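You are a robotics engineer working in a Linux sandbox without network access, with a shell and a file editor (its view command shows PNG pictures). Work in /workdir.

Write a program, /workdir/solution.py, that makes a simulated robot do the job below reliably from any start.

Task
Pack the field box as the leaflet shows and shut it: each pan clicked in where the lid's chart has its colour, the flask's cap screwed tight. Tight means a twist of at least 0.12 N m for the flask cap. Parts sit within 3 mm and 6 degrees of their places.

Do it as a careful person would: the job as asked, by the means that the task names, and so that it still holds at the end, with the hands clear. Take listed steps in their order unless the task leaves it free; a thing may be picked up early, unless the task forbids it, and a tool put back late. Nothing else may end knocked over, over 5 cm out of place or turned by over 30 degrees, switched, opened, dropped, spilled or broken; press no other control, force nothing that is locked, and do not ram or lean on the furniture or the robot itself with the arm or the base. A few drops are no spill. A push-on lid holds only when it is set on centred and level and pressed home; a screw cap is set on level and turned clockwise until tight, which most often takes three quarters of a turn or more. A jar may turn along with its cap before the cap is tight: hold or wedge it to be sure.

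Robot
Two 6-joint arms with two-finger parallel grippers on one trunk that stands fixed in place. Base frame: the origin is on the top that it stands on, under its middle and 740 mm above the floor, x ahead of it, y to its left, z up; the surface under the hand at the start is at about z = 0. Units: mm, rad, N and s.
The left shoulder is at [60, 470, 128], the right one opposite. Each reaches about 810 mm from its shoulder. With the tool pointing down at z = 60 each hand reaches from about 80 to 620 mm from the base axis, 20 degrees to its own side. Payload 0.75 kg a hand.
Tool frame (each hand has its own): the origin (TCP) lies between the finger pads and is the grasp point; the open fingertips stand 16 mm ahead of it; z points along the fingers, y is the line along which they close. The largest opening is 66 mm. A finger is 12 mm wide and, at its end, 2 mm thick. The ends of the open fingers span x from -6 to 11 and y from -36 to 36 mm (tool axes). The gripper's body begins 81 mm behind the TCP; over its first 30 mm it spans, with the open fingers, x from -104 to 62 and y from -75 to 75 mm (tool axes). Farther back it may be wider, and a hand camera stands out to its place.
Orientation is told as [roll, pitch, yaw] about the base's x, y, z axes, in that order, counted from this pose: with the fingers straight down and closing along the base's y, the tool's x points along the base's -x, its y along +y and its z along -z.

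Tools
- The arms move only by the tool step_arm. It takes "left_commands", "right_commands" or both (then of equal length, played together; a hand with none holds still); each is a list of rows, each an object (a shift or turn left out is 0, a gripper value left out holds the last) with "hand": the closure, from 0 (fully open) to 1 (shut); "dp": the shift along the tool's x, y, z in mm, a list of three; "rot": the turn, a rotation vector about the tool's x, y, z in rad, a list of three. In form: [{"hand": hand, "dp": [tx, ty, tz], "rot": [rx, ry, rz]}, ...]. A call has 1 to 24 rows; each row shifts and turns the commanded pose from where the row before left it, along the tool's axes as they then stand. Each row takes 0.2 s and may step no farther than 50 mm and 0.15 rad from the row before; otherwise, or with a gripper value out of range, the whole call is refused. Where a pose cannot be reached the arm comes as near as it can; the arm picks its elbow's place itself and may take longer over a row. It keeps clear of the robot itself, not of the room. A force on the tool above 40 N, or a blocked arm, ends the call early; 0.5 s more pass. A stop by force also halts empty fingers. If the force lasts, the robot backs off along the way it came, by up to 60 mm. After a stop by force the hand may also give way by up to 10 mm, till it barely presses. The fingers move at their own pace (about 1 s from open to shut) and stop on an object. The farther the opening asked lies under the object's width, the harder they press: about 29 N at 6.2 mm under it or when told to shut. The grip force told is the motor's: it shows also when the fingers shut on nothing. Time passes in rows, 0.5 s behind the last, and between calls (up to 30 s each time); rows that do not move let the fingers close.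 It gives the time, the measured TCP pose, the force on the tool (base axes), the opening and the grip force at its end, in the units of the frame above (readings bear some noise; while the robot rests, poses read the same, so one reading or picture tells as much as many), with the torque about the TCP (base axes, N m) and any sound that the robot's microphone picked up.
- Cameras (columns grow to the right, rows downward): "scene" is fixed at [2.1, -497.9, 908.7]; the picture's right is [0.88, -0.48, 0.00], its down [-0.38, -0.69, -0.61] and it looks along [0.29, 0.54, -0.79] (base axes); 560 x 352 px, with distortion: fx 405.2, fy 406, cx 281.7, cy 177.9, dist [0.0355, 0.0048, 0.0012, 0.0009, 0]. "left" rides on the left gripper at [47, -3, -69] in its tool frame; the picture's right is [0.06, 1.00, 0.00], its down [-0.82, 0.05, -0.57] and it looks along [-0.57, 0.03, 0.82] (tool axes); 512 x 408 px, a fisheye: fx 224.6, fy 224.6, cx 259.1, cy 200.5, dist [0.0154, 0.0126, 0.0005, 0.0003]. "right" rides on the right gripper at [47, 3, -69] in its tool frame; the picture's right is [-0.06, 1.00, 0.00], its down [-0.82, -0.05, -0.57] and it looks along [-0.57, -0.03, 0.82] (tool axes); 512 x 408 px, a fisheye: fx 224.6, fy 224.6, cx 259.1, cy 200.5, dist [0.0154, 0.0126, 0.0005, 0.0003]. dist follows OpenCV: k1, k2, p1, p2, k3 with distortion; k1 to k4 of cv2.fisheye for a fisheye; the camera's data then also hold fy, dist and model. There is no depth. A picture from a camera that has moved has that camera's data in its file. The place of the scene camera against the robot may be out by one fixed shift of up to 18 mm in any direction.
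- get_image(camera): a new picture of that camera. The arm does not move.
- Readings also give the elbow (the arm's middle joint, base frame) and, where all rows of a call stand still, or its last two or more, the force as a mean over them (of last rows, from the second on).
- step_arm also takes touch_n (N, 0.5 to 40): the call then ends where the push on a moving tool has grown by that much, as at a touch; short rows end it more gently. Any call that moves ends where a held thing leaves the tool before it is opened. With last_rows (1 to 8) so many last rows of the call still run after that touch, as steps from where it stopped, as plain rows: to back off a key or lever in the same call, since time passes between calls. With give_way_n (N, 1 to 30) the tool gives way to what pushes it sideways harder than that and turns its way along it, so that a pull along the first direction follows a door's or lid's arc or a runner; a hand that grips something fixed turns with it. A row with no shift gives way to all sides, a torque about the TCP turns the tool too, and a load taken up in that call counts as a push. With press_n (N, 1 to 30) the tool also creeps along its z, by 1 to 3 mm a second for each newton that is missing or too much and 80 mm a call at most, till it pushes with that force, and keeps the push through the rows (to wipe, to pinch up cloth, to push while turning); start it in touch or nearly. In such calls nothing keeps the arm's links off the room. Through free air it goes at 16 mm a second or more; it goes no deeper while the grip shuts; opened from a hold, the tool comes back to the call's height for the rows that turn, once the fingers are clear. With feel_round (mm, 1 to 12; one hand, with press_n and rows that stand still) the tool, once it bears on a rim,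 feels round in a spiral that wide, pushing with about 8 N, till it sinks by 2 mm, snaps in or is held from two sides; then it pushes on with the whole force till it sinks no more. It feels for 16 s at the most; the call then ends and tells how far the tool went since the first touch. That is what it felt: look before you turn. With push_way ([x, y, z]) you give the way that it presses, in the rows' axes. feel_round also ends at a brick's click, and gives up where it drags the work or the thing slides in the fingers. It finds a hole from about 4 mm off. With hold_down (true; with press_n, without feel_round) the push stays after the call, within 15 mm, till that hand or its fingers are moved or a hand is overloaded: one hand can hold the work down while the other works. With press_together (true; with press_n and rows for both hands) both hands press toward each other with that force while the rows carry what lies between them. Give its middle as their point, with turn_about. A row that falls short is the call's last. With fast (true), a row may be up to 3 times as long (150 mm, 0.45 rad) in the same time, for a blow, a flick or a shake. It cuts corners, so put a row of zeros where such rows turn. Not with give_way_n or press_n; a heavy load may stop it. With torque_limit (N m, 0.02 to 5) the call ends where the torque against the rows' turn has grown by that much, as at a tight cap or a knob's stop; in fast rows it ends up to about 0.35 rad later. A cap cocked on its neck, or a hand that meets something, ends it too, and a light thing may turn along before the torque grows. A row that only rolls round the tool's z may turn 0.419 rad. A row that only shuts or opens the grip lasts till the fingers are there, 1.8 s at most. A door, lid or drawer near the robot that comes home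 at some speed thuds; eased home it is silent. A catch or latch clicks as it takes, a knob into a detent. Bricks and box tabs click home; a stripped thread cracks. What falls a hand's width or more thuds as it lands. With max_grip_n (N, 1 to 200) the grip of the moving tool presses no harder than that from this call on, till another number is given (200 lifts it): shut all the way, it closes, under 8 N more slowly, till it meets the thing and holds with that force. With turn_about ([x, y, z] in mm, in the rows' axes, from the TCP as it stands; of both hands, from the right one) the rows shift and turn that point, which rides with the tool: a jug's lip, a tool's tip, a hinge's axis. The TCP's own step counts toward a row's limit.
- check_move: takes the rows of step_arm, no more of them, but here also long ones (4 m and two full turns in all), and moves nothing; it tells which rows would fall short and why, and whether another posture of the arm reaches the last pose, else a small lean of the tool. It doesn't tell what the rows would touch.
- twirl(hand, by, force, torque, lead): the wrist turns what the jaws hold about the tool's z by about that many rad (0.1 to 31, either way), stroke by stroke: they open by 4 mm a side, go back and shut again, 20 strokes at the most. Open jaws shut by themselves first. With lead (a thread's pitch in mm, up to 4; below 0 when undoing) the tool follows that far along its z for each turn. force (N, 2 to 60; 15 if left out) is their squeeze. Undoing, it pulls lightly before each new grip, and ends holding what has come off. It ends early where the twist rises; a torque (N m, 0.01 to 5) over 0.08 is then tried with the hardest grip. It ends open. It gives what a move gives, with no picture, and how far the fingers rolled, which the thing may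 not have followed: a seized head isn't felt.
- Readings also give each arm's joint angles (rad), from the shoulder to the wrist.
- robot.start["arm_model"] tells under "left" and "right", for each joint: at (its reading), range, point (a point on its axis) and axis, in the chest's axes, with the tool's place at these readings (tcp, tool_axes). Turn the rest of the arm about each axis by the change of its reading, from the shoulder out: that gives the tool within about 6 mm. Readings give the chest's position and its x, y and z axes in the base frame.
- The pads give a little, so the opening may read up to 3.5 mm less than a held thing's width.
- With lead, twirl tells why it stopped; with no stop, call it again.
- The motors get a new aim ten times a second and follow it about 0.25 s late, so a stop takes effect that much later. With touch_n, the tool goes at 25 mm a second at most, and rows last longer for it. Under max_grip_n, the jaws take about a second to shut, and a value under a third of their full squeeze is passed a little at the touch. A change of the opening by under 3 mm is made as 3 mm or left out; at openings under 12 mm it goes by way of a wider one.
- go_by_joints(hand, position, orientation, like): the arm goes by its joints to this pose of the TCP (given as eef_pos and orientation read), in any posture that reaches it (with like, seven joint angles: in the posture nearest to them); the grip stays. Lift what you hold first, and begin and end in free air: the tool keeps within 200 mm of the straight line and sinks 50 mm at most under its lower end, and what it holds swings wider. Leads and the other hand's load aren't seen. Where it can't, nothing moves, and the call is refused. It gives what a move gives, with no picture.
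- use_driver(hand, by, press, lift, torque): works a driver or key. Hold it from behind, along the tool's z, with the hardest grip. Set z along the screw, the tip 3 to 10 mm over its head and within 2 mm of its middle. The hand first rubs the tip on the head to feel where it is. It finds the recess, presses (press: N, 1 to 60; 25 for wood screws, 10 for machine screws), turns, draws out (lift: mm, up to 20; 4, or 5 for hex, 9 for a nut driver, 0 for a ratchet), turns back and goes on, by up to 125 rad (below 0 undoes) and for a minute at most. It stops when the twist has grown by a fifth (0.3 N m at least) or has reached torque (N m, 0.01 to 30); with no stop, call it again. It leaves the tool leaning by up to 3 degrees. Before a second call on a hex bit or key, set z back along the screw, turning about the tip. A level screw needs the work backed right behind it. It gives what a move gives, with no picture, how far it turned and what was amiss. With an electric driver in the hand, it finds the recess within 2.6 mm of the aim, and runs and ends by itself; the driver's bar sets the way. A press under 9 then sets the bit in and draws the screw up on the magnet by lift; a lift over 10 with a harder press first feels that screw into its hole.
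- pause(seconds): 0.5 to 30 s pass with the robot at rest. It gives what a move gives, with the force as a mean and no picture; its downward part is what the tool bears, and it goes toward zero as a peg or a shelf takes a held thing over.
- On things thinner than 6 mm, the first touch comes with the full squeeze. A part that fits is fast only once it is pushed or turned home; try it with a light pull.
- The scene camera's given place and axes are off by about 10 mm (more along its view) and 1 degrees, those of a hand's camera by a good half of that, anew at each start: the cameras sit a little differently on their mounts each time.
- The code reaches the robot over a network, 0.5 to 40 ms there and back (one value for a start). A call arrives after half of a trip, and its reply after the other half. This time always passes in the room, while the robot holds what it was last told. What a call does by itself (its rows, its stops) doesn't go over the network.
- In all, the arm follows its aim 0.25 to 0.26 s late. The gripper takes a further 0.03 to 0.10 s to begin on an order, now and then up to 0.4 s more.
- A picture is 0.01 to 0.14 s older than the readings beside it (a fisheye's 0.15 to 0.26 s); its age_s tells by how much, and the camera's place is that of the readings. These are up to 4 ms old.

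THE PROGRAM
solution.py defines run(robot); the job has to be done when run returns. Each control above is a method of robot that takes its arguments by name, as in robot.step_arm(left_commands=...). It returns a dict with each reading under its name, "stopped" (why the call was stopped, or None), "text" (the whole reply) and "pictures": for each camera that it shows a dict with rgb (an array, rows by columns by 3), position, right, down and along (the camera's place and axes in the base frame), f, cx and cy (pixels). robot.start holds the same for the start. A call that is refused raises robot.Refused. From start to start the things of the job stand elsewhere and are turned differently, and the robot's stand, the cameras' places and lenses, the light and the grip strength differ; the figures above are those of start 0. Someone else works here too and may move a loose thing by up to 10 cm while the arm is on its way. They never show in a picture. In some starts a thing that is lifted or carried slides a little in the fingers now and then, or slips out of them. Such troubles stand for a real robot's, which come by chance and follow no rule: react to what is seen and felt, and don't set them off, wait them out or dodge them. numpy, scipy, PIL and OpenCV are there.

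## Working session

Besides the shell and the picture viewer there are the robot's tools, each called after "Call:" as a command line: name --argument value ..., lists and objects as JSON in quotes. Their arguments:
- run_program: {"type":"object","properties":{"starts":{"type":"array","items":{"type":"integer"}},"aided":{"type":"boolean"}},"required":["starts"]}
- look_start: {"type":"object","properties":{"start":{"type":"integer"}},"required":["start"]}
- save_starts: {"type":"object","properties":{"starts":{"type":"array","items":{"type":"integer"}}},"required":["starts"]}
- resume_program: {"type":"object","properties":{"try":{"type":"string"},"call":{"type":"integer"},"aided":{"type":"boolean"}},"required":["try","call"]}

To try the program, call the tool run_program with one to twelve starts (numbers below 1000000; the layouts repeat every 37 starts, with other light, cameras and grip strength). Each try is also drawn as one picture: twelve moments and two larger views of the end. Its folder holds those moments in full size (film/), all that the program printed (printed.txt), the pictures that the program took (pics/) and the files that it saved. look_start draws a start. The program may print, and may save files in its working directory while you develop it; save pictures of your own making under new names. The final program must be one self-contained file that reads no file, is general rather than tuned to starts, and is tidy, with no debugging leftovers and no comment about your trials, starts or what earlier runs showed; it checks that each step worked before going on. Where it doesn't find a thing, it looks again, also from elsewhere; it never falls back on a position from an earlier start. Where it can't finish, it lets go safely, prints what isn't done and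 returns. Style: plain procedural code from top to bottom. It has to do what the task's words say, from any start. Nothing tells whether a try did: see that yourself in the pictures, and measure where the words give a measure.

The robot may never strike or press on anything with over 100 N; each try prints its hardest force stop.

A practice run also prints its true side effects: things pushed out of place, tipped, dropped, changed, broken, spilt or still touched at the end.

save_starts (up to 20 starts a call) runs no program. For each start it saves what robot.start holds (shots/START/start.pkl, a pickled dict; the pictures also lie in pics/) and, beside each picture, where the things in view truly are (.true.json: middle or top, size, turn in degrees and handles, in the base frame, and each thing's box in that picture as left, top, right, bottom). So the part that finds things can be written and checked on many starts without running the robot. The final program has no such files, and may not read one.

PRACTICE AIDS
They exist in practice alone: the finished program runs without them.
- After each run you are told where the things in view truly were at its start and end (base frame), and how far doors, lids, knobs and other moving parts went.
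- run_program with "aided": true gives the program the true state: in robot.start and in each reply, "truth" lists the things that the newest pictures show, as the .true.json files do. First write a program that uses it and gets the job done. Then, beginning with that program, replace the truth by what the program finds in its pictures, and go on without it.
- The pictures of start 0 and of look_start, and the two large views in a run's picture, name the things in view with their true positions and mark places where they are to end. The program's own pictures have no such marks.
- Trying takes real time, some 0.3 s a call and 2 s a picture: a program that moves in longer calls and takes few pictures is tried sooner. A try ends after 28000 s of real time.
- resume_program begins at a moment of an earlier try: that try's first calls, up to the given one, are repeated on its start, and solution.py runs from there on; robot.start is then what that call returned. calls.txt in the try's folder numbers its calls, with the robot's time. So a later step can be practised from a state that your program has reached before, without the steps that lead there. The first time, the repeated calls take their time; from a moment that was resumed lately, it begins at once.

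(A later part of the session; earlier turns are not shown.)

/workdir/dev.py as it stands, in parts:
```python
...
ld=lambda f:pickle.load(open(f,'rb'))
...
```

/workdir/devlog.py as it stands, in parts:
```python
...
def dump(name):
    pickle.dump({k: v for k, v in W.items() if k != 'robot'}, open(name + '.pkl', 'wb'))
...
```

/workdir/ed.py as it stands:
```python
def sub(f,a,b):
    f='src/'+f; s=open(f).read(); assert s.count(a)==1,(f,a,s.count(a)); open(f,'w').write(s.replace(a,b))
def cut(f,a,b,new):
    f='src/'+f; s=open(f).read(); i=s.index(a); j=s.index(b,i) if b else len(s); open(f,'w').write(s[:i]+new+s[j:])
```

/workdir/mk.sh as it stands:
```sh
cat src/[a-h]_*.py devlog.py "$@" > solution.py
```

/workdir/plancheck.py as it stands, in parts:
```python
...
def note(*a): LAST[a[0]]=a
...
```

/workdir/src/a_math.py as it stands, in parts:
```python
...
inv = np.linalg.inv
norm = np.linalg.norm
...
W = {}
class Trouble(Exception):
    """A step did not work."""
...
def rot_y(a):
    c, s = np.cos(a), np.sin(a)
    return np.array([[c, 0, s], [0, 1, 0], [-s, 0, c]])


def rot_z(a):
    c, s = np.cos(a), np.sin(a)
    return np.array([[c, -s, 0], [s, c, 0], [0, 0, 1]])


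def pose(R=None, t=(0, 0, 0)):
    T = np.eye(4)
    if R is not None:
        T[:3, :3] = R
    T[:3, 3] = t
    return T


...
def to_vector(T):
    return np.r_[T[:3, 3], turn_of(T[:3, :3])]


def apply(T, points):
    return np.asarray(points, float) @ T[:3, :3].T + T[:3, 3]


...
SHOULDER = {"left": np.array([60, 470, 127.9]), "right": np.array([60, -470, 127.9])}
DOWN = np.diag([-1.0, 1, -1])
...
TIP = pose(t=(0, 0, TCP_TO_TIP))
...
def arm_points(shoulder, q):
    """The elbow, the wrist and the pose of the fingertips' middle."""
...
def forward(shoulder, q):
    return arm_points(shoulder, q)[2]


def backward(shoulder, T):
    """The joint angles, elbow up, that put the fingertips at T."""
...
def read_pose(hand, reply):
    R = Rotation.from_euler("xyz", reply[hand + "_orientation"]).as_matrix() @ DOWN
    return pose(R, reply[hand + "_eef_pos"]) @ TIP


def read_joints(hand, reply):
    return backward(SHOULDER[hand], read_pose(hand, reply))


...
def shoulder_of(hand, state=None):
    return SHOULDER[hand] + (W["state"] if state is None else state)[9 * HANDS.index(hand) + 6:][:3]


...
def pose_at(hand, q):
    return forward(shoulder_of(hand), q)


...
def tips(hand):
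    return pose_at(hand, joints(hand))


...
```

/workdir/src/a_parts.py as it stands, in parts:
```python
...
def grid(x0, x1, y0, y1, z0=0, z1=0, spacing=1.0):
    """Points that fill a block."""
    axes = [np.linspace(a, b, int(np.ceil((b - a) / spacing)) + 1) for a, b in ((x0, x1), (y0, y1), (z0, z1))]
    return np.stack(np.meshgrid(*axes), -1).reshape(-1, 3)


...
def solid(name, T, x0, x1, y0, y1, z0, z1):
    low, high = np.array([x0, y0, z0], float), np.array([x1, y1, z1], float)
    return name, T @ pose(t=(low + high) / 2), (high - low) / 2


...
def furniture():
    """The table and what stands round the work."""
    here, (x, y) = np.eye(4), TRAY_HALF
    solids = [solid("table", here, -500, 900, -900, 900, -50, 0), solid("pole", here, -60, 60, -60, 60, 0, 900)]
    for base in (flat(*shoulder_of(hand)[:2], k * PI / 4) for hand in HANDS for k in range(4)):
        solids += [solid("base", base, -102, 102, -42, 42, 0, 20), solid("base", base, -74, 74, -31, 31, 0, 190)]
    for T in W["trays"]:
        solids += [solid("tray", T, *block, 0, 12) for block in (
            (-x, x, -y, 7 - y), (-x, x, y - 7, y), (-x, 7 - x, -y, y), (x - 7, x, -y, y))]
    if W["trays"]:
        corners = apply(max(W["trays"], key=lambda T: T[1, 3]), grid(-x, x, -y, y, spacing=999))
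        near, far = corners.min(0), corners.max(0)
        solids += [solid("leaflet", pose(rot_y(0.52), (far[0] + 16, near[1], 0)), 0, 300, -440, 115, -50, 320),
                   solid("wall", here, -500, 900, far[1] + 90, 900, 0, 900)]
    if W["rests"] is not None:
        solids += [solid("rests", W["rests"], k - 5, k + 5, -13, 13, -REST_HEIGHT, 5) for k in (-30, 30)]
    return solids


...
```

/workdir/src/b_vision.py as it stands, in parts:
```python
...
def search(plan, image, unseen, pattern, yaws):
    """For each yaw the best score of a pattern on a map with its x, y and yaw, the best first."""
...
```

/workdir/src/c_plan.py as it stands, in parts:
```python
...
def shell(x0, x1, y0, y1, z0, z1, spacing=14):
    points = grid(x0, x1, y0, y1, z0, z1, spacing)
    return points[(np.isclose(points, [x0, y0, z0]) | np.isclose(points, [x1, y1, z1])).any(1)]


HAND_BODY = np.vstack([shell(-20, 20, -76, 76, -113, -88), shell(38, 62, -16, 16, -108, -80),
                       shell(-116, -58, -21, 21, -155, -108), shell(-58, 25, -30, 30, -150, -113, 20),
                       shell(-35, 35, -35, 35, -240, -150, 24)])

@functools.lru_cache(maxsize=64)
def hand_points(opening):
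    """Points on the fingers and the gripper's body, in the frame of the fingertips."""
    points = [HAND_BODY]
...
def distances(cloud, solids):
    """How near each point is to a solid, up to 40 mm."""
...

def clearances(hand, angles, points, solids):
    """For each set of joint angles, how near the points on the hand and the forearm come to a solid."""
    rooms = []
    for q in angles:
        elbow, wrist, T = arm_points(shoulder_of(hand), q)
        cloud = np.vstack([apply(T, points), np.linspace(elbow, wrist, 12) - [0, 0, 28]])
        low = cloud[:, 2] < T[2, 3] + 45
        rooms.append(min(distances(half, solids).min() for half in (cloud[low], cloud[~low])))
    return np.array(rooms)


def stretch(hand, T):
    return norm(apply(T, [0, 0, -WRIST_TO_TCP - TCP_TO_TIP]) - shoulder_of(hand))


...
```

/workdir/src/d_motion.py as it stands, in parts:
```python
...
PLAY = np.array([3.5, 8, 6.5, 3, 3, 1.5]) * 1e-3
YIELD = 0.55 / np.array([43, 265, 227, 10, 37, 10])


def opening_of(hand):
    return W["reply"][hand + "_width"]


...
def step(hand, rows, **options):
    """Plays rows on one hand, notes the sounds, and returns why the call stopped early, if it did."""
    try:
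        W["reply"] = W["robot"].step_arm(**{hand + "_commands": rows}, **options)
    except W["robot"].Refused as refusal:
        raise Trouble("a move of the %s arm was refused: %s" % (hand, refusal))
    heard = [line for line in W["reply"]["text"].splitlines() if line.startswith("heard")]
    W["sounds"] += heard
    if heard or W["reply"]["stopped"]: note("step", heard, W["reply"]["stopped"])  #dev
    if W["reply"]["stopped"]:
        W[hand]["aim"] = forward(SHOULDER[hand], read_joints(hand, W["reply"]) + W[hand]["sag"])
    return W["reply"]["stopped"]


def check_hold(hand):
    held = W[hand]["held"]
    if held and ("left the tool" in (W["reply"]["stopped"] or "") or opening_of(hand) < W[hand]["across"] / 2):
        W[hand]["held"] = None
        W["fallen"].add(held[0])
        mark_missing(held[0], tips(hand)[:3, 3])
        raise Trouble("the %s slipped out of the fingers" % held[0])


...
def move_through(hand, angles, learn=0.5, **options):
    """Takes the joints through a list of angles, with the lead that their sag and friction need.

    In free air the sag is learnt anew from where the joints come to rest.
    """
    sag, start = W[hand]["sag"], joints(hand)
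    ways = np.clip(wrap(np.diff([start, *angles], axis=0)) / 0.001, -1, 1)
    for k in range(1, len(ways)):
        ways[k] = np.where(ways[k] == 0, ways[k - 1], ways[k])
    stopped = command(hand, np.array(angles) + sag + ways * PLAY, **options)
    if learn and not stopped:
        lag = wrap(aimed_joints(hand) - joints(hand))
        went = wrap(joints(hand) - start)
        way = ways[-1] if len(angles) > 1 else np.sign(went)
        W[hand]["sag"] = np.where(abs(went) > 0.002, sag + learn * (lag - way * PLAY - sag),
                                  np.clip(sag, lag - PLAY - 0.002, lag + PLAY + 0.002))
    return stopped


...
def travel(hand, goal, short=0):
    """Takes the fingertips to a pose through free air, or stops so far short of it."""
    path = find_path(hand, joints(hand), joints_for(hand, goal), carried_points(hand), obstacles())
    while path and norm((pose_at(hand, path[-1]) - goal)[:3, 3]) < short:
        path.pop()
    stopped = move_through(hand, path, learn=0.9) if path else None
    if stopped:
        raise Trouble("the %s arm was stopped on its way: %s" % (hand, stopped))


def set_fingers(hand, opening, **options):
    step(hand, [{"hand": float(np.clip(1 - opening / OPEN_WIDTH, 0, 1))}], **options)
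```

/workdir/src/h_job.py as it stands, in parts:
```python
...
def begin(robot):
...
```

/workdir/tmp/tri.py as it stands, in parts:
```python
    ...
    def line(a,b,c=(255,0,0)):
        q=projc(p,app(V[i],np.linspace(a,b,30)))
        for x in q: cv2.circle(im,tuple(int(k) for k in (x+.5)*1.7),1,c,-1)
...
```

```bash
cd /workdir && head -3 runs/030_start0/log.txt; cut -c8-190 runs/030_start0/log.txt
```

```text
   0.0 -0.65 0 0 left hand would fall short: row 13, 14, 15 (row 13: the arm would meet the robot's body; short by 12.0 mm and 0.0 rad; no clear posture reaches the last pose from here)
   0.0 -0.65 0 45 left hand would fall short: row 8, 9, 10, 11, 12, 13, 14, 15 (row 8: the arm would meet the robot's body; short by 4.0 mm and 0.0 rad; no clear posture reaches the last pose from here)
   0.0 -0.65 0 90 left hand would fall short: row 8, 9, 10, 11, 12, 13, 14, 15 (row 8: the arm would meet the robot's body; short by 6.0 mm and 0.0 rad; no clear posture reaches the last pose from here)
-0.65 0 0 left hand would fall short: row 13, 14, 15 (row 13: the arm would meet the robot's body; short by 12.0 mm and 0.0 rad; no clear posture reaches the last pose from here)
-0.65 0 45 left hand would fall short: row 8, 9, 10, 11, 12, 13, 14, 15 (row 8: the arm would meet the robot's body; short by 4.0 mm and 0.0 rad; no clear posture reaches the last pos
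-0.65 0 90 left hand would fall short: row 8, 9, 10, 11, 12, 13, 14, 15 (row 8: the arm would meet the robot's body; short by 6.0 mm and 0.0 rad; no clear posture reaches the last pos
-0.65 0 135 left hand would fall short: row 9, 10, 11, 12, 13, 14, 15 (row 9: the arm would meet the robot's body; short by 12.0 mm and 0.0 rad; no clear posture reaches the last pose
-0.65 0 160 left hand would fall short: row 11, 12, 13, 14, 15 (row 11: the arm would meet the robot's body; short by 8.0 mm and 0.0 rad; no clear posture reaches the last pose from h
-0.65 0 -45 left hand would fall short: row 8, 9, 10, 11, 12, 13, 14, 15 (row 8: the arm would meet the robot's body; short by 5.0 mm and 0.0 rad; no clear posture reaches the last po
-0.65 0 -90 left hand would fall short: row 8, 9, 10, 11, 12, 13, 14, 15 (row 8: the arm would meet the robot's body; short by 7.0 mm and 0.0 rad; no clear posture reaches the last po
-0.65 0 -135 left hand would fall short: row 8, 9, 10, 11, 12, 13, 14, 15 (row 8: the arm would meet the robot's body; short by 4.0 mm and 0.0 rad; no clear posture reaches the last p
-0.65 15 0 left hand would fall short: row 14, 15 (row 14: the arm would meet the robot's body; short by 4.0 mm and 0.0 rad; no clear posture reaches the last pose from here)
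-0.65 15 45 left hand would fall short: row 10, 11, 12, 13, 14, 15 (row 10: the arm would meet the robot's body; short by 5.0 mm and 0.0 rad; no clear posture reaches the last pose fr
-0.65 15 90 left hand would fall short: row 10, 11, 12, 13, 14, 15 (row 10: the arm would meet the robot's body; short by 7.0 mm and 0.0 rad; no clear posture reaches the last pose fr
-0.65 15 135 left hand would fall short: row 11, 12, 13, 14, 15 (row 11: the arm would meet the robot's body; short by 11.0 mm and 0.0 rad; no clear posture reaches the last pose from
-0.65 15 160 left hand would fall short: row 13, 14, 15 (row 13: the arm would meet the robot's body; short by 10.0 mm and 0.0 rad; no clear posture reaches the last pose from here)
-0.65 15 -45 left hand would fall short: row 10, 11, 12, 13, 14, 15 (row 10: the arm would meet the robot's body; short by 4.0 mm and 0.0 rad; no clear posture reaches the last pose f
-0.65 15 -90 left hand would fall short: row 10, 11, 12, 13, 14, 15 (row 10: the arm would meet the robot's body; short by 6.0 mm and 0.0 rad; no clear posture reaches the last pose f
-0.65 15 -135 left hand would fall short: row 11, 12, 13, 14, 15 (row 11: the arm would meet the robot's body; short by 12.0 mm and 0.0 rad; no clear posture reaches the last pose fro
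-0.65 30 0 left hand would fall short: row 15 (row 15: the arm would meet the robot's body; short by 8.0 mm and 0.0 rad; no clear posture reaches the last pose from here)
-0.65 30 45 left hand would fall short: row 12, 13, 14, 15 (row 12: the arm would meet the robot's body; short by 7.0 mm and 0.0 rad; no clear posture reaches the last pose from here)
-0.65 30 90 left hand would fall short: row 11, 12, 13, 14, 15 (row 11: the arm would meet the robot's body; short by 4.0 mm and 0.0 rad; no clear posture reaches the last pose from h
-0.65 30 135 left hand would fall short: row 13, 14, 15 (row 13: the arm would meet the robot's body; short by 12.0 mm and 0.0 rad; no clear posture reaches the last pose from here)
-0.65 30 160 left hand would fall short: row 14, 15 (row 14: the arm would meet the robot's body; short by 6.0 mm and 0.0 rad; no clear posture reaches the last pose from here)
-0.65 30 -45 left hand would fall short: row 12, 13, 14, 15 (row 12: the arm would meet the robot's body; short by 8.0 mm and 0.0 rad; no clear posture reaches the last pose from here
-0.65 30 -90 left hand would fall short: row 11, 12, 13, 14, 15 (row 11: the arm would meet the robot's body; short by 6.0 mm and 0.0 rad; no clear posture reaches the last pose from 
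-0.65 30 -135 left hand would fall short: row 12, 13, 14, 15 (row 12: the arm would meet the robot's body; short by 4.0 mm and 0.0 rad; no clear posture reaches the last pose from her
-1.20 0 0 left hand would fall short: row 12, 13, 14, 15 (row 12: the arm would meet the robot's body; short by 4.0 mm and 0.0 rad; no clear posture reaches the last pose from here)
-1.20 0 45 left hand would fall short: row 9, 10, 11, 12, 13, 14, 15 (row 9: the arm would meet the robot's body; short by 10.0 mm and 0.0 rad; no clear posture reaches the last pose 
-1.20 0 90 left hand would fall short: row 9, 10, 11, 12, 13, 14, 15 (row 9: the arm would meet the robot's body; short by 8.0 mm and 0.0 rad; no clear posture reaches the last pose f
-1.20 0 135 left hand would fall short: row 10, 11, 12, 13, 14, 15 (row 10: the arm would meet the robot's body; short by 10.0 mm and 0.0 rad; no clear posture reaches the last pose f
-1.20 0 160 left hand would fall short: row 11, 12, 13, 14, 15 (row 11: the arm would meet the robot's body; short by 5.0 mm and 0.0 rad; no clear posture reaches the last pose from h
-1.20 0 -45 left hand would fall short: row 10, 11, 12, 13, 14, 15 (row 10: the arm would meet the robot's body; short by 13.0 mm and 0.0 rad; no clear posture reaches the last pose f
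-1.20 0 -90 left hand would fall short: row 9, 10, 11, 12, 13, 14, 15 (row 9: the arm would meet the robot's body; short by 9.0 mm and 0.0 rad; no clear posture reaches the last pose 
-1.20 0 -135 left hand would fall short: row 9, 10, 11, 12, 13, 14, 15 (row 9: the arm would meet the robot's body; short by 10.0 mm and 0.0 rad; no clear posture reaches the last pos
-1.20 15 0 left hand would fall short: row 14, 15 (row 14: the arm would meet the robot's body; short by 7.0 mm and 0.0 rad; no clear posture reaches the last pose from here)
-1.20 15 45 left hand would fall short: row 11, 12, 13, 14, 15 (row 11: the arm would meet the robot's body; short by 11.0 mm and 0.0 rad; no clear posture reaches the last pose from 
-1.20 15 90 left hand would fall short: row 11, 12, 13, 14, 15 (row 11: the arm would meet the robot's body; short by 11.0 mm and 0.0 rad; no clear posture reaches the last pose from 
-1.20 15 135 left hand would fall short: row 12, 13, 14, 15 (row 12: the arm would meet the robot's body; short by 11.0 mm and 0.0 rad; no clear posture reaches the last pose from her
-1.20 15 160 left hand would fall short: row 13, 14, 15 (row 13: the arm would meet the robot's body; short by 6.0 mm and 0.0 rad; no clear posture reaches the last pose from here)
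-1.20 15 -45 left hand would fall short: row 12, 13, 14, 15 (row 12: the arm would meet the robot's body; short by 12.0 mm and 0.0 rad; no clear posture reaches the last pose from her
-1.20 15 -90 left hand would fall short: row 11, 12, 13, 14, 15 (row 11: the arm would meet the robot's body; short by 11.0 mm and 0.0 rad; no clear posture reaches the last pose from
-1.20 15 -135 left hand would fall short: row 11, 12, 13, 14, 15 (row 11: the arm would meet the robot's body; short by 9.0 mm and 0.0 rad; no clear posture reaches the last pose from
-1.20 30 0 left hand would fall short: row 15 (row 15: the arm would meet the robot's body; short by 7.0 mm and 0.0 rad; no clear posture reaches the last pose from here)
-1.20 30 45 left hand would fall short: row 12, 13, 14, 15 (row 12: the arm would meet the robot's body; short by 4.0 mm and 0.0 rad; no clear posture reaches the last pose from here)
-1.20 30 90 left hand would fall short: row 12, 13, 14, 15 (row 12: the arm would meet the robot's body; short by 5.0 mm and 0.0 rad; no clear posture reaches the last pose from here)
-1.20 30 135 left hand would fall short: row 14, 15 (row 14: the arm would meet the robot's body; short by 12.0 mm and 0.0 rad; no clear posture reaches the last pose from here)
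-1.20 30 160 left hand would fall short: row 15 (row 15: the arm would meet the robot's body; short by 12.0 mm and 0.0 rad; no clear posture reaches the last pose from here)
-1.20 30 -45 left hand would fall short: row 13, 14, 15 (row 13: the arm would meet the robot's body; short by 4.0 mm and 0.0 rad; no clear posture reaches the last pose from here)
-1.20 30 -90 left hand would fall short: row 12, 13, 14, 15 (row 12: the arm would meet the robot's body; short by 6.0 mm and 0.0 rad; no clear posture reaches the last pose from here
-1.20 30 -135 left hand would fall short: row 13, 14, 15 (row 13: the arm would meet the robot's body; short by 9.0 mm and 0.0 rad; no clear posture reaches the last pose from here)
```

```bash
cd /workdir && cat > exp9.py <<'E'

import re
def rows_to(hand, poses):
    rows=[]; here=read_pose(hand,W['reply'])
    for P in poses:
        m=to_vector(TIP@inv(here)@P@inv(TIP)); rows.append({'dp':m[:3].tolist(),'rot':m[3:].tolist()}); here=P
    return rows
def probe(h,base,bearing,lean,j6,z,rs,roll=0):
    d=np.array([np.cos(bearing),np.sin(bearing),0])
    R=rot_z(bearing)@rot_z(np.radians(j6))@DOWN@rot_y(np.radians(lean))
    far=pose(R,base+290*d+[0,0,z]); q=backward(SHOULDER[h],far); q0=read_joints(h,W['reply'])
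    if abs(q[5])>2.9: return
    poses=[forward(SHOULDER[h],q0+(q-q0)*s) for s in (.5,1)]+[pose(R,base+r*d+[0,0,z]) for r in rs]
    t=W['robot'].check_move(left_commands=rows_to(h,poses))['text']
    m=re.search(r'\(row (\d+): (.*?); short by ([\d.]+)',t)
    if m and int(m[1])>2: OUT.append((tuple(base),bearing,lean,j6,z,opening_of(h),rs[int(m[1])-3],float(m[3]),m[2]))
    else: OUT.append((tuple(base),bearing,lean,j6,z,opening_of(h),None,0,t[:80]))
OUT=[]
def run(robot):
    begin(robot); h='left'; rs=list(range(215,25,-10))
    for op in (44,):
      set_fingers(h,op)
      for z in (7,40,80,130,200):
        for j6 in (0,30,60,90):
            probe(h,SHOULDER[h]*[1,1,0],-0.8,0,j6,z,rs)
      for lean in (-30,-15,15,30):
        for j6 in (0,20,45,70,90,160):
            for b in (-0.4,-1.0): probe(h,SHOULDER[h]*[1,1,0],b,lean,j6,7,rs)
      for z in (10,60,200):
        for b in (0,0.6):
          for j6 in (0,45,90,-90): probe(h,np.zeros(3),b,0,j6,z,rs)
    pickle.dump(OUT,open('probe.pkl','wb'))
E
sh mk.sh exp9.py
```

```text
(no output)
```

Call:
run_program --starts '[0]' --aided true

```text
start 0: the program ran to its end; ended at 4 s after 88 calls; force stops 0; side effects: none; picture: runs/031_start0/film.png
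truly, at the start (base frame, mm): field box middle [323.0, 67.0, 16.0], turned -96.0 degrees; white gouache tube middle [434.0, 277.0, 12.0], turned -87.0 degrees; water flask middle [409.0, -144.0, 18.0], turned -88.0 degrees; pocket sponge middle [413.0, -294.0, 15.0], turned -83.0 degrees; pink eraser middle [434.0, 332.0, 12.0], turned 0.0 degrees; pocket brush middle [241.0, -224.0, 18.0], turned -88.0 degrees; mixing insert middle [316.0, -222.0, 10.0], turned -88.0 degrees; lemon pan middle [173.0, 386.0, 7.0], turned 26.0 degrees; tangerine pan middle [350.0, 332.0, 11.0], turned -86.0 degrees; vermilion pan middle [284.0, 310.0, 11.0], turned -10.0 degrees; opera pan middle [434.0, 388.0, 11.0], turned -96.0 degrees; mauve pan middle [350.0, 444.0, 11.0], turned -84.0 degrees; azure pan middle [350.0, 276.0, 11.0], turned -89.0 degrees; lagoon pan middle [266.0, 444.0, 11.0], turned -94.0 degrees; leaf green pan middle [350.0, 388.0, 11.0], turned -82.0 degrees; earth brown pan middle [434.0, 444.0, 11.0], turned -87.0 degrees
truly, at the end (base frame, mm): field box middle [323.0, 67.0, 16.0], turned -96.0 degrees; white gouache tube middle [434.0, 277.0, 12.0], turned -87.0 degrees; water flask middle [409.0, -144.0, 18.0], turned -88.0 degrees; pocket sponge middle [413.0, -294.0, 15.0], turned -83.0 degrees; pink eraser middle [434.0, 332.0, 12.0], turned 0.0 degrees; pocket brush middle [241.0, -224.0, 18.0], turned -88.0 degrees; mixing insert middle [316.0, -222.0, 10.0], turned -88.0 degrees; lemon pan middle [173.0, 386.0, 7.0], turned 26.0 degrees; tangerine pan middle [350.0, 332.0, 11.0], turned -86.0 degrees; vermilion pan middle [284.0, 310.0, 11.0], turned -10.0 degrees; opera pan middle [434.0, 388.0, 11.0], turned -96.0 degrees; mauve pan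 middle [350.0, 444.0, 11.0], turned -84.0 degrees; azure pan middle [350.0, 276.0, 11.0], turned -89.0 degrees; lagoon pan middle [266.0, 444.0, 11.0], turned -94.0 degrees; leaf green pan middle [350.0, 388.0, 11.0], turned -82.0 degrees; earth brown pan middle [434.0, 444.0, 11.0], turned -87.0 degrees
```

```bash
cd /workdir && cat > tmp/t.py <<'E'
exec(open('dev.py').read())
O=ld('runs/031_start0/probe.pkl')
def shellpts(op): return np.vstack([shell(-35,35,-76,76,-113,-77,6),shell(-20,20,-op/2-29,op/2+29,-77,-20,6),hand_points(op)[len(HAND_BODY):]])
for base,b,lean,j6,z,op,r,short,why in O:
    if r is None: print(int(base[0]),b,lean,j6,z,why[:50],end=' | '); continue
    R=rot_z(b)@rot_z(np.radians(j6))@DOWN@rot_y(np.radians(lean)); rr=r+short-3
    P=apply(pose(R,[rr*np.cos(b),rr*np.sin(b),z]),shellpts(round(op)))
    print(int(base[0]),b,lean,j6,z,'r%d R%d'%(rr,norm(P[:,:2],axis=1).min()),'' if 'body' in why else why[:14],end=' | ')
E
python3 tmp/t.py
```

```text
60 -0.8 0 0 7 r137 R101  | 60 -0.8 0 30 7 r158 R101  | 60 -0.8 0 60 7 r167 R84  | 60 -0.8 0 90 7 r161 R85  | 60 -0.8 0 0 40 r127 R91  | 60 -0.8 0 30 40 r146 R91  | 60 -0.8 0 60 40 r157 R74  | 60 -0.8 0 90 40 r154 R78  | 60 -0.8 0 0 80 r121 R86  | 60 -0.8 0 30 80 r134 R81  | 60 -0.8 0 60 80 r138 R55  | 60 -0.8 0 90 80 r137 R60  | 60 -0.8 0 0 130 r43 R8  | 60 -0.8 0 30 130 r48 R6  | 60 -0.8 0 60 130 r52 R2  | 60 -0.8 0 90 130 r50 R2  | 60 -0.8 0 0 200 every row is in reach | 60 -0.8 0 30 200 every row is in reach | 60 -0.8 0 60 200 every row is in reach | 60 -0.8 0 90 200 every row is in reach | 60 -0.4 -30 0 7 r214 R127  | 60 -1.0 -30 0 7 r213 R126  | 60 -0.4 -30 20 7 r206 R106  | 60 -1.0 -30 20 7 r190 R91  | 60 -0.4 -30 45 7 r204 R89  | 60 -1.0 -30 45 7 r204 R89  | 60 -0.4 -30 70 7 r199 R110  | 60 -1.0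 -30 70 7 r186 R98  | 60 -0.4 -30 90 7 r174 R98  | 60 -1.0 -30 90 7 r165 R89  | 60 -0.4 -15 0 7 r190 R126  | 60 -1.0 -15 0 7 r188 R124  | 60 -0.4 -15 20 7 r186 R111  | 60 -1.0 -15 20 7 r174 R100  | 60 -0.4 -15 45 7 r174 R76  | 60 -1.0 -15 45 7 r174 R76  | 60 -0.4 -15 70 7 r171 R84  | 60 -1.0 -15 70 7 r162 R76  | 60 -0.4 -15 90 7 r161 R85  | 60 -1.0 -15 90 7 r158 R82  | 60 -0.4 -15 160 7 r128 R106  | 60 -1.0 -15 160 7 r114 R92  | 60 -0.4 15 0 7 r120 R105  | 60 -1.0 15 0 7 r118 R103  | 60 -0.4 15 20 7 r123 R101  | 60 -1.0 15 20 7 r131 R108  | 60 -0.4 15 45 7 r143 R90  | 60 -1.0 15 45 7 r152 R98  | 60 -0.4 15 70 7 r157 R81  | 60 -1.0 15 70 7 r158 R82  | 60 -0.4 15 90 7 r161 R85  | 60 -1.0 15 90 7 r160 R84  | 60 -0.4 15 160 7 r190 R115  | 60 -1.0 15 160 7 r191 R116  | 60 -0.4 30 0 7 r111 R103  | 60 -1.0 30 0 7 r109 R101  | 60 -0.4 30 20 7 r112 R97  | 60 -1.0 30 20 7 r118 R103  | 60 -0.4 30 45 7 r127 R91  | 60 -1.0 30 45 7 r134 R97  | 60 -0.4 30 70 7 r147 R85  | 60 -1.0 30 70 7 r153 R90  | 60 -0.4 30 90 7 r167 R91  | 60 -1.0 30 90 7 r174 R98  | 60 -0.4 30 160 7 r257 R155  | 60 -1.0 30 160 7 r269 R166  | 0 0 0 0 10 r73 R38  | 0 0 0 45 10 r86 R25  | 0 0 0 90 10 r92 R16 joint 6 at its | 0 0 0 -90 10 r93 R17  | 0 0.6 0 0 10 r79 R44  | 0 0.6 0 45 10 r85 R25  | 0 0.6 0 -90 10 r100 R23  | 0 0 0 0 60 r57 R22  | 0 0 0 45 60 r62 R9  | 0 0 0 90 60 r93 R17 joint 6 at its | 0 0 0 -90 60 r71 R0  | 0 0.6 0 0 60 r58 R23  | 0 0.6 0 45 60 r63 R9  | 0 0.6 0 -90 60 r76 R0  | 0 0 0 0 200 every row is in reach | 0 0 0 45 200 every row is in reach | 0 0 0 90 200 r93 R17 joint 6 at its | 0 0 0 -90 200 every row is in reach | 0 0.6 0 0 200 every row is in reach | 0 0.6 0 45 200 every row is in reach | 0 0.6 0 -90 200 every row is in reach | 
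```

```bash
cd /workdir && python3 - <<'E'
from ed import *
cut('c_plan.py','def clearances(','def stretch(','''def room_at_base(hand, T):
    """How far the hand is outside the zone that the robot keeps clear round the arm's own base."""
    fingers, wrist = apply(T, FINGER_SPAN), apply(T, [0, 0, -150])
    out = [norm((points - shoulder_of(hand))[..., :2], axis=-1) for points in (fingers, wrist)]
    return min((out[0] - 103 + 0.3 * np.maximum(0, fingers[:, 2] - 70)).min(), out[1] - 150)


def clearances(hand, angles, points, solids):
    """For each set of joint angles, how near the points on the hand and the forearm come to a solid."""
    rooms = []
    for q in angles:
        elbow, wrist, T = arm_points(shoulder_of(hand), q)
        cloud = np.vstack([apply(T, points), np.linspace(elbow, wrist, 12) - [0, 0, 28]])
        low = cloud[:, 2] < T[2, 3] + 45
        rooms.append(min(room_at_base(hand, T),
                         *(distances(half, solids).min() for half in (cloud[low], cloud[~low]) if len(half))))
    return np.array(rooms)


''')
sub('c_plan.py','''

@functools.lru_cache(maxsize=64)''','''FINGER_SPAN = grid(-35, 35, -63, 63, -53, -53, 18)


@functools.lru_cache(maxsize=64)''')
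sub('a_parts.py','solid("base", base, -102, 102, -42, 42, 0, 20)','solid("base", base, -102, 102, -42, 42, 0, 70)')
cut('d_motion.py','''    if heard or W["reply"]["stopped"]: note''','def check_hold','''    stopped = W["reply"]["stopped"] or next((line for line in lines if "short by" in line), None)
    if heard or stopped: note("step", heard, stopped)  #dev
    if stopped:
        W[hand]["aim"] = forward(SHOULDER[hand], read_joints(hand, W["reply"]) + W[hand]["sag"])
    return stopped


''')
sub('d_motion.py','''    heard = [line for line in W["reply"]["text"].splitlines() if line.startswith("heard")]''','''    lines = W["reply"]["text"].splitlines()
    heard = [line for line in lines if line.startswith("heard")]''')
sub('d_motion.py','''        W[hand]["sag"] = np.where(abs(went) > 0.002, sag + learn * (lag - way * PLAY - sag),
                                  np.clip(sag, lag - PLAY - 0.002, lag + PLAY + 0.002))''','''        sag = np.where(abs(went) > 0.002, sag + learn * (lag - way * PLAY - sag),
                       np.clip(sag, lag - PLAY - 0.002, lag + PLAY + 0.002))
        W[hand]["sag"] = np.clip(sag, -MOST_SAG, MOST_SAG)''')
sub('d_motion.py','''YIELD = 0.55 / np.array([43, 265, 227, 10, 37, 10])
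''','''YIELD = 0.55 / np.array([43, 265, 227, 10, 37, 10])
MOST_SAG = 0.05
''')
sub('d_motion.py','''    stopped = move_through(hand, path, learn=0.9) if path else None
    if stopped:
        raise Trouble("the %s arm was stopped on its way: %s" % (hand, stopped))
''','''    if path:
        stopped = move_through(hand, path, learn=0.9)
        if stopped or norm((tips(hand) - pose_at(hand, path[-1]))[:3, 3]) > 25:
            W[hand]["sag"] = np.zeros(6)
            W[hand]["aim"] = read_pose(hand, W["reply"])
            raise Trouble("the %s arm did not get where it should: %s" % (hand, stopped))
''')
E
sed -i 's/            W\[hand\]\["sag"\] = np.zeros(6)\n//' src/d_motion.py
export OMP_NUM_THREADS=1 OPENBLAS_NUM_THREADS=1; (timeout 560 python3 plancheck.py $(seq 0 2 36) > tmp/p0.txt 2>&1 &  timeout 560 python3 plancheck.py $(seq 1 2 36) > tmp/p1.txt 2>&1; wait); cat tmp/p0.txt tmp/p1.txt | sort -n | sed 's/ - fl.*//' | tr '\n' '|'; grep XX tmp/p0.txt tmp/p1.txt
```

```text
0  -96 l8 l0 l0 l0 l0 l0 l0 l0 l0|1 -175 l4 l0 l1 l0 l0 l0 l1 l0 l0|2  -93 l8 l0 l0 l0 l0 l0 l0 l0 l0|3  -12 l1 l0 l0 l0 l0 l1 l1 l0 l0|4   18 l2 l1 l13>r0 l0 l0 l7 l1 l0 l0|5  -12 l3 l0 l5 l0 l0 l2 l1 l0 l0|6  -91 l5 l0 l0 l0 l0 l0 l1 l0 l0|7  169 l1 l0 l0 l0 l0 l0 l1 l0 l0|8  -86 l6 l0 l0 l0 l0 l0 l0 l0 l0|9  170 l1 l0 l0 l0 l0 l0 l0 l0 l0|10 -173 l1 l0 l2 l0 l0 l0 l0 l0 l0|11    2 l6 l0 l3 l0 l0 l5 l2 l0 l0|12  -94 l3 l0 l0 l0 l0 l0 l1 l0 l0|13  162 l1 l1 l0 l0 l0 l0 l1 l0 l0|14  -81 l4 l0 l0 l0 l0 l0 l0 l0 l0|15  -92 l5 l0 l11>l1 l0 l0 l0 l0 l0 l0|16  178 l1 l0 l0 l0 l0 l0 l0 l0 l0|17  -91 l11 l0 l0 l0 l0 l0 l0 l0 l0|18 -167 l3 l0 l1 l0 l0 l0 l0 l0 l0|19  -95 l4 l0 l0 l0 l0 l0 l0 l0 l0|20  -92 l1 l0 l3 l0 l0 l0 l0 l0 l0|21  -85 l1 l0 l0 l0 l0 l0 l0 l0 l0|22  -99 l1 l0 l2 l0 l0 l0 l0 l0 l0|23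  -88 l1 l0 l13>l1 l0 l0 l0 l1 l0 l0|24  -91 l1 l0 l0 l0 l0 l0 l1 l0 l0|25    5 l8 l0 l0 l0 l0 l5 l0 l0 l0|26  -91 l1 l0 l5 l0 l0 l0 l0 l0 l0|27   -3 l1 l0 l8 l0 l0 l1 l1 l0 l0|28 -172 l1 l0 l0 l0 l0 l0 l1 l0 l0|29  166 l1 l0 l6 l0 l0 l0 l0 l0 l0|30   18 l1 l0 l11>l0 l0 l0 l1 l0 l0 l0|31  -95 l1 l0 l0 l0 l0 l0 l1 l0 l0|32  -90 l2 l0 l0 l0 l0 l0 l0 l0 l0|33  -87 l1 l0 l0 l0 l0 l0 l1 l0 l0|34  -88 l1 l0 l0 l0 l0 l0 l1 l0 l0|35  -82 l1 l0 l0 l0 l0 l0 l0 l0 l0|36  -92 l1 l0 l1 l0 l0 l0 l1 l0 l0|
```

```bash
cd /workdir; cat mk.sh; wc -l src/*.py devlog.py
```

```text
cat src/[a-h]_*.py devlog.py "$@" > solution.py
  297 src/a_math.py
  189 src/a_parts.py
  389 src/b_vision.py
  252 src/c_plan.py
  188 src/d_motion.py
  129 src/e_survey.py
  240 src/f_handle.py
  150 src/g_close.py
   87 src/h_job.py
   25 devlog.py
 1946 total
```

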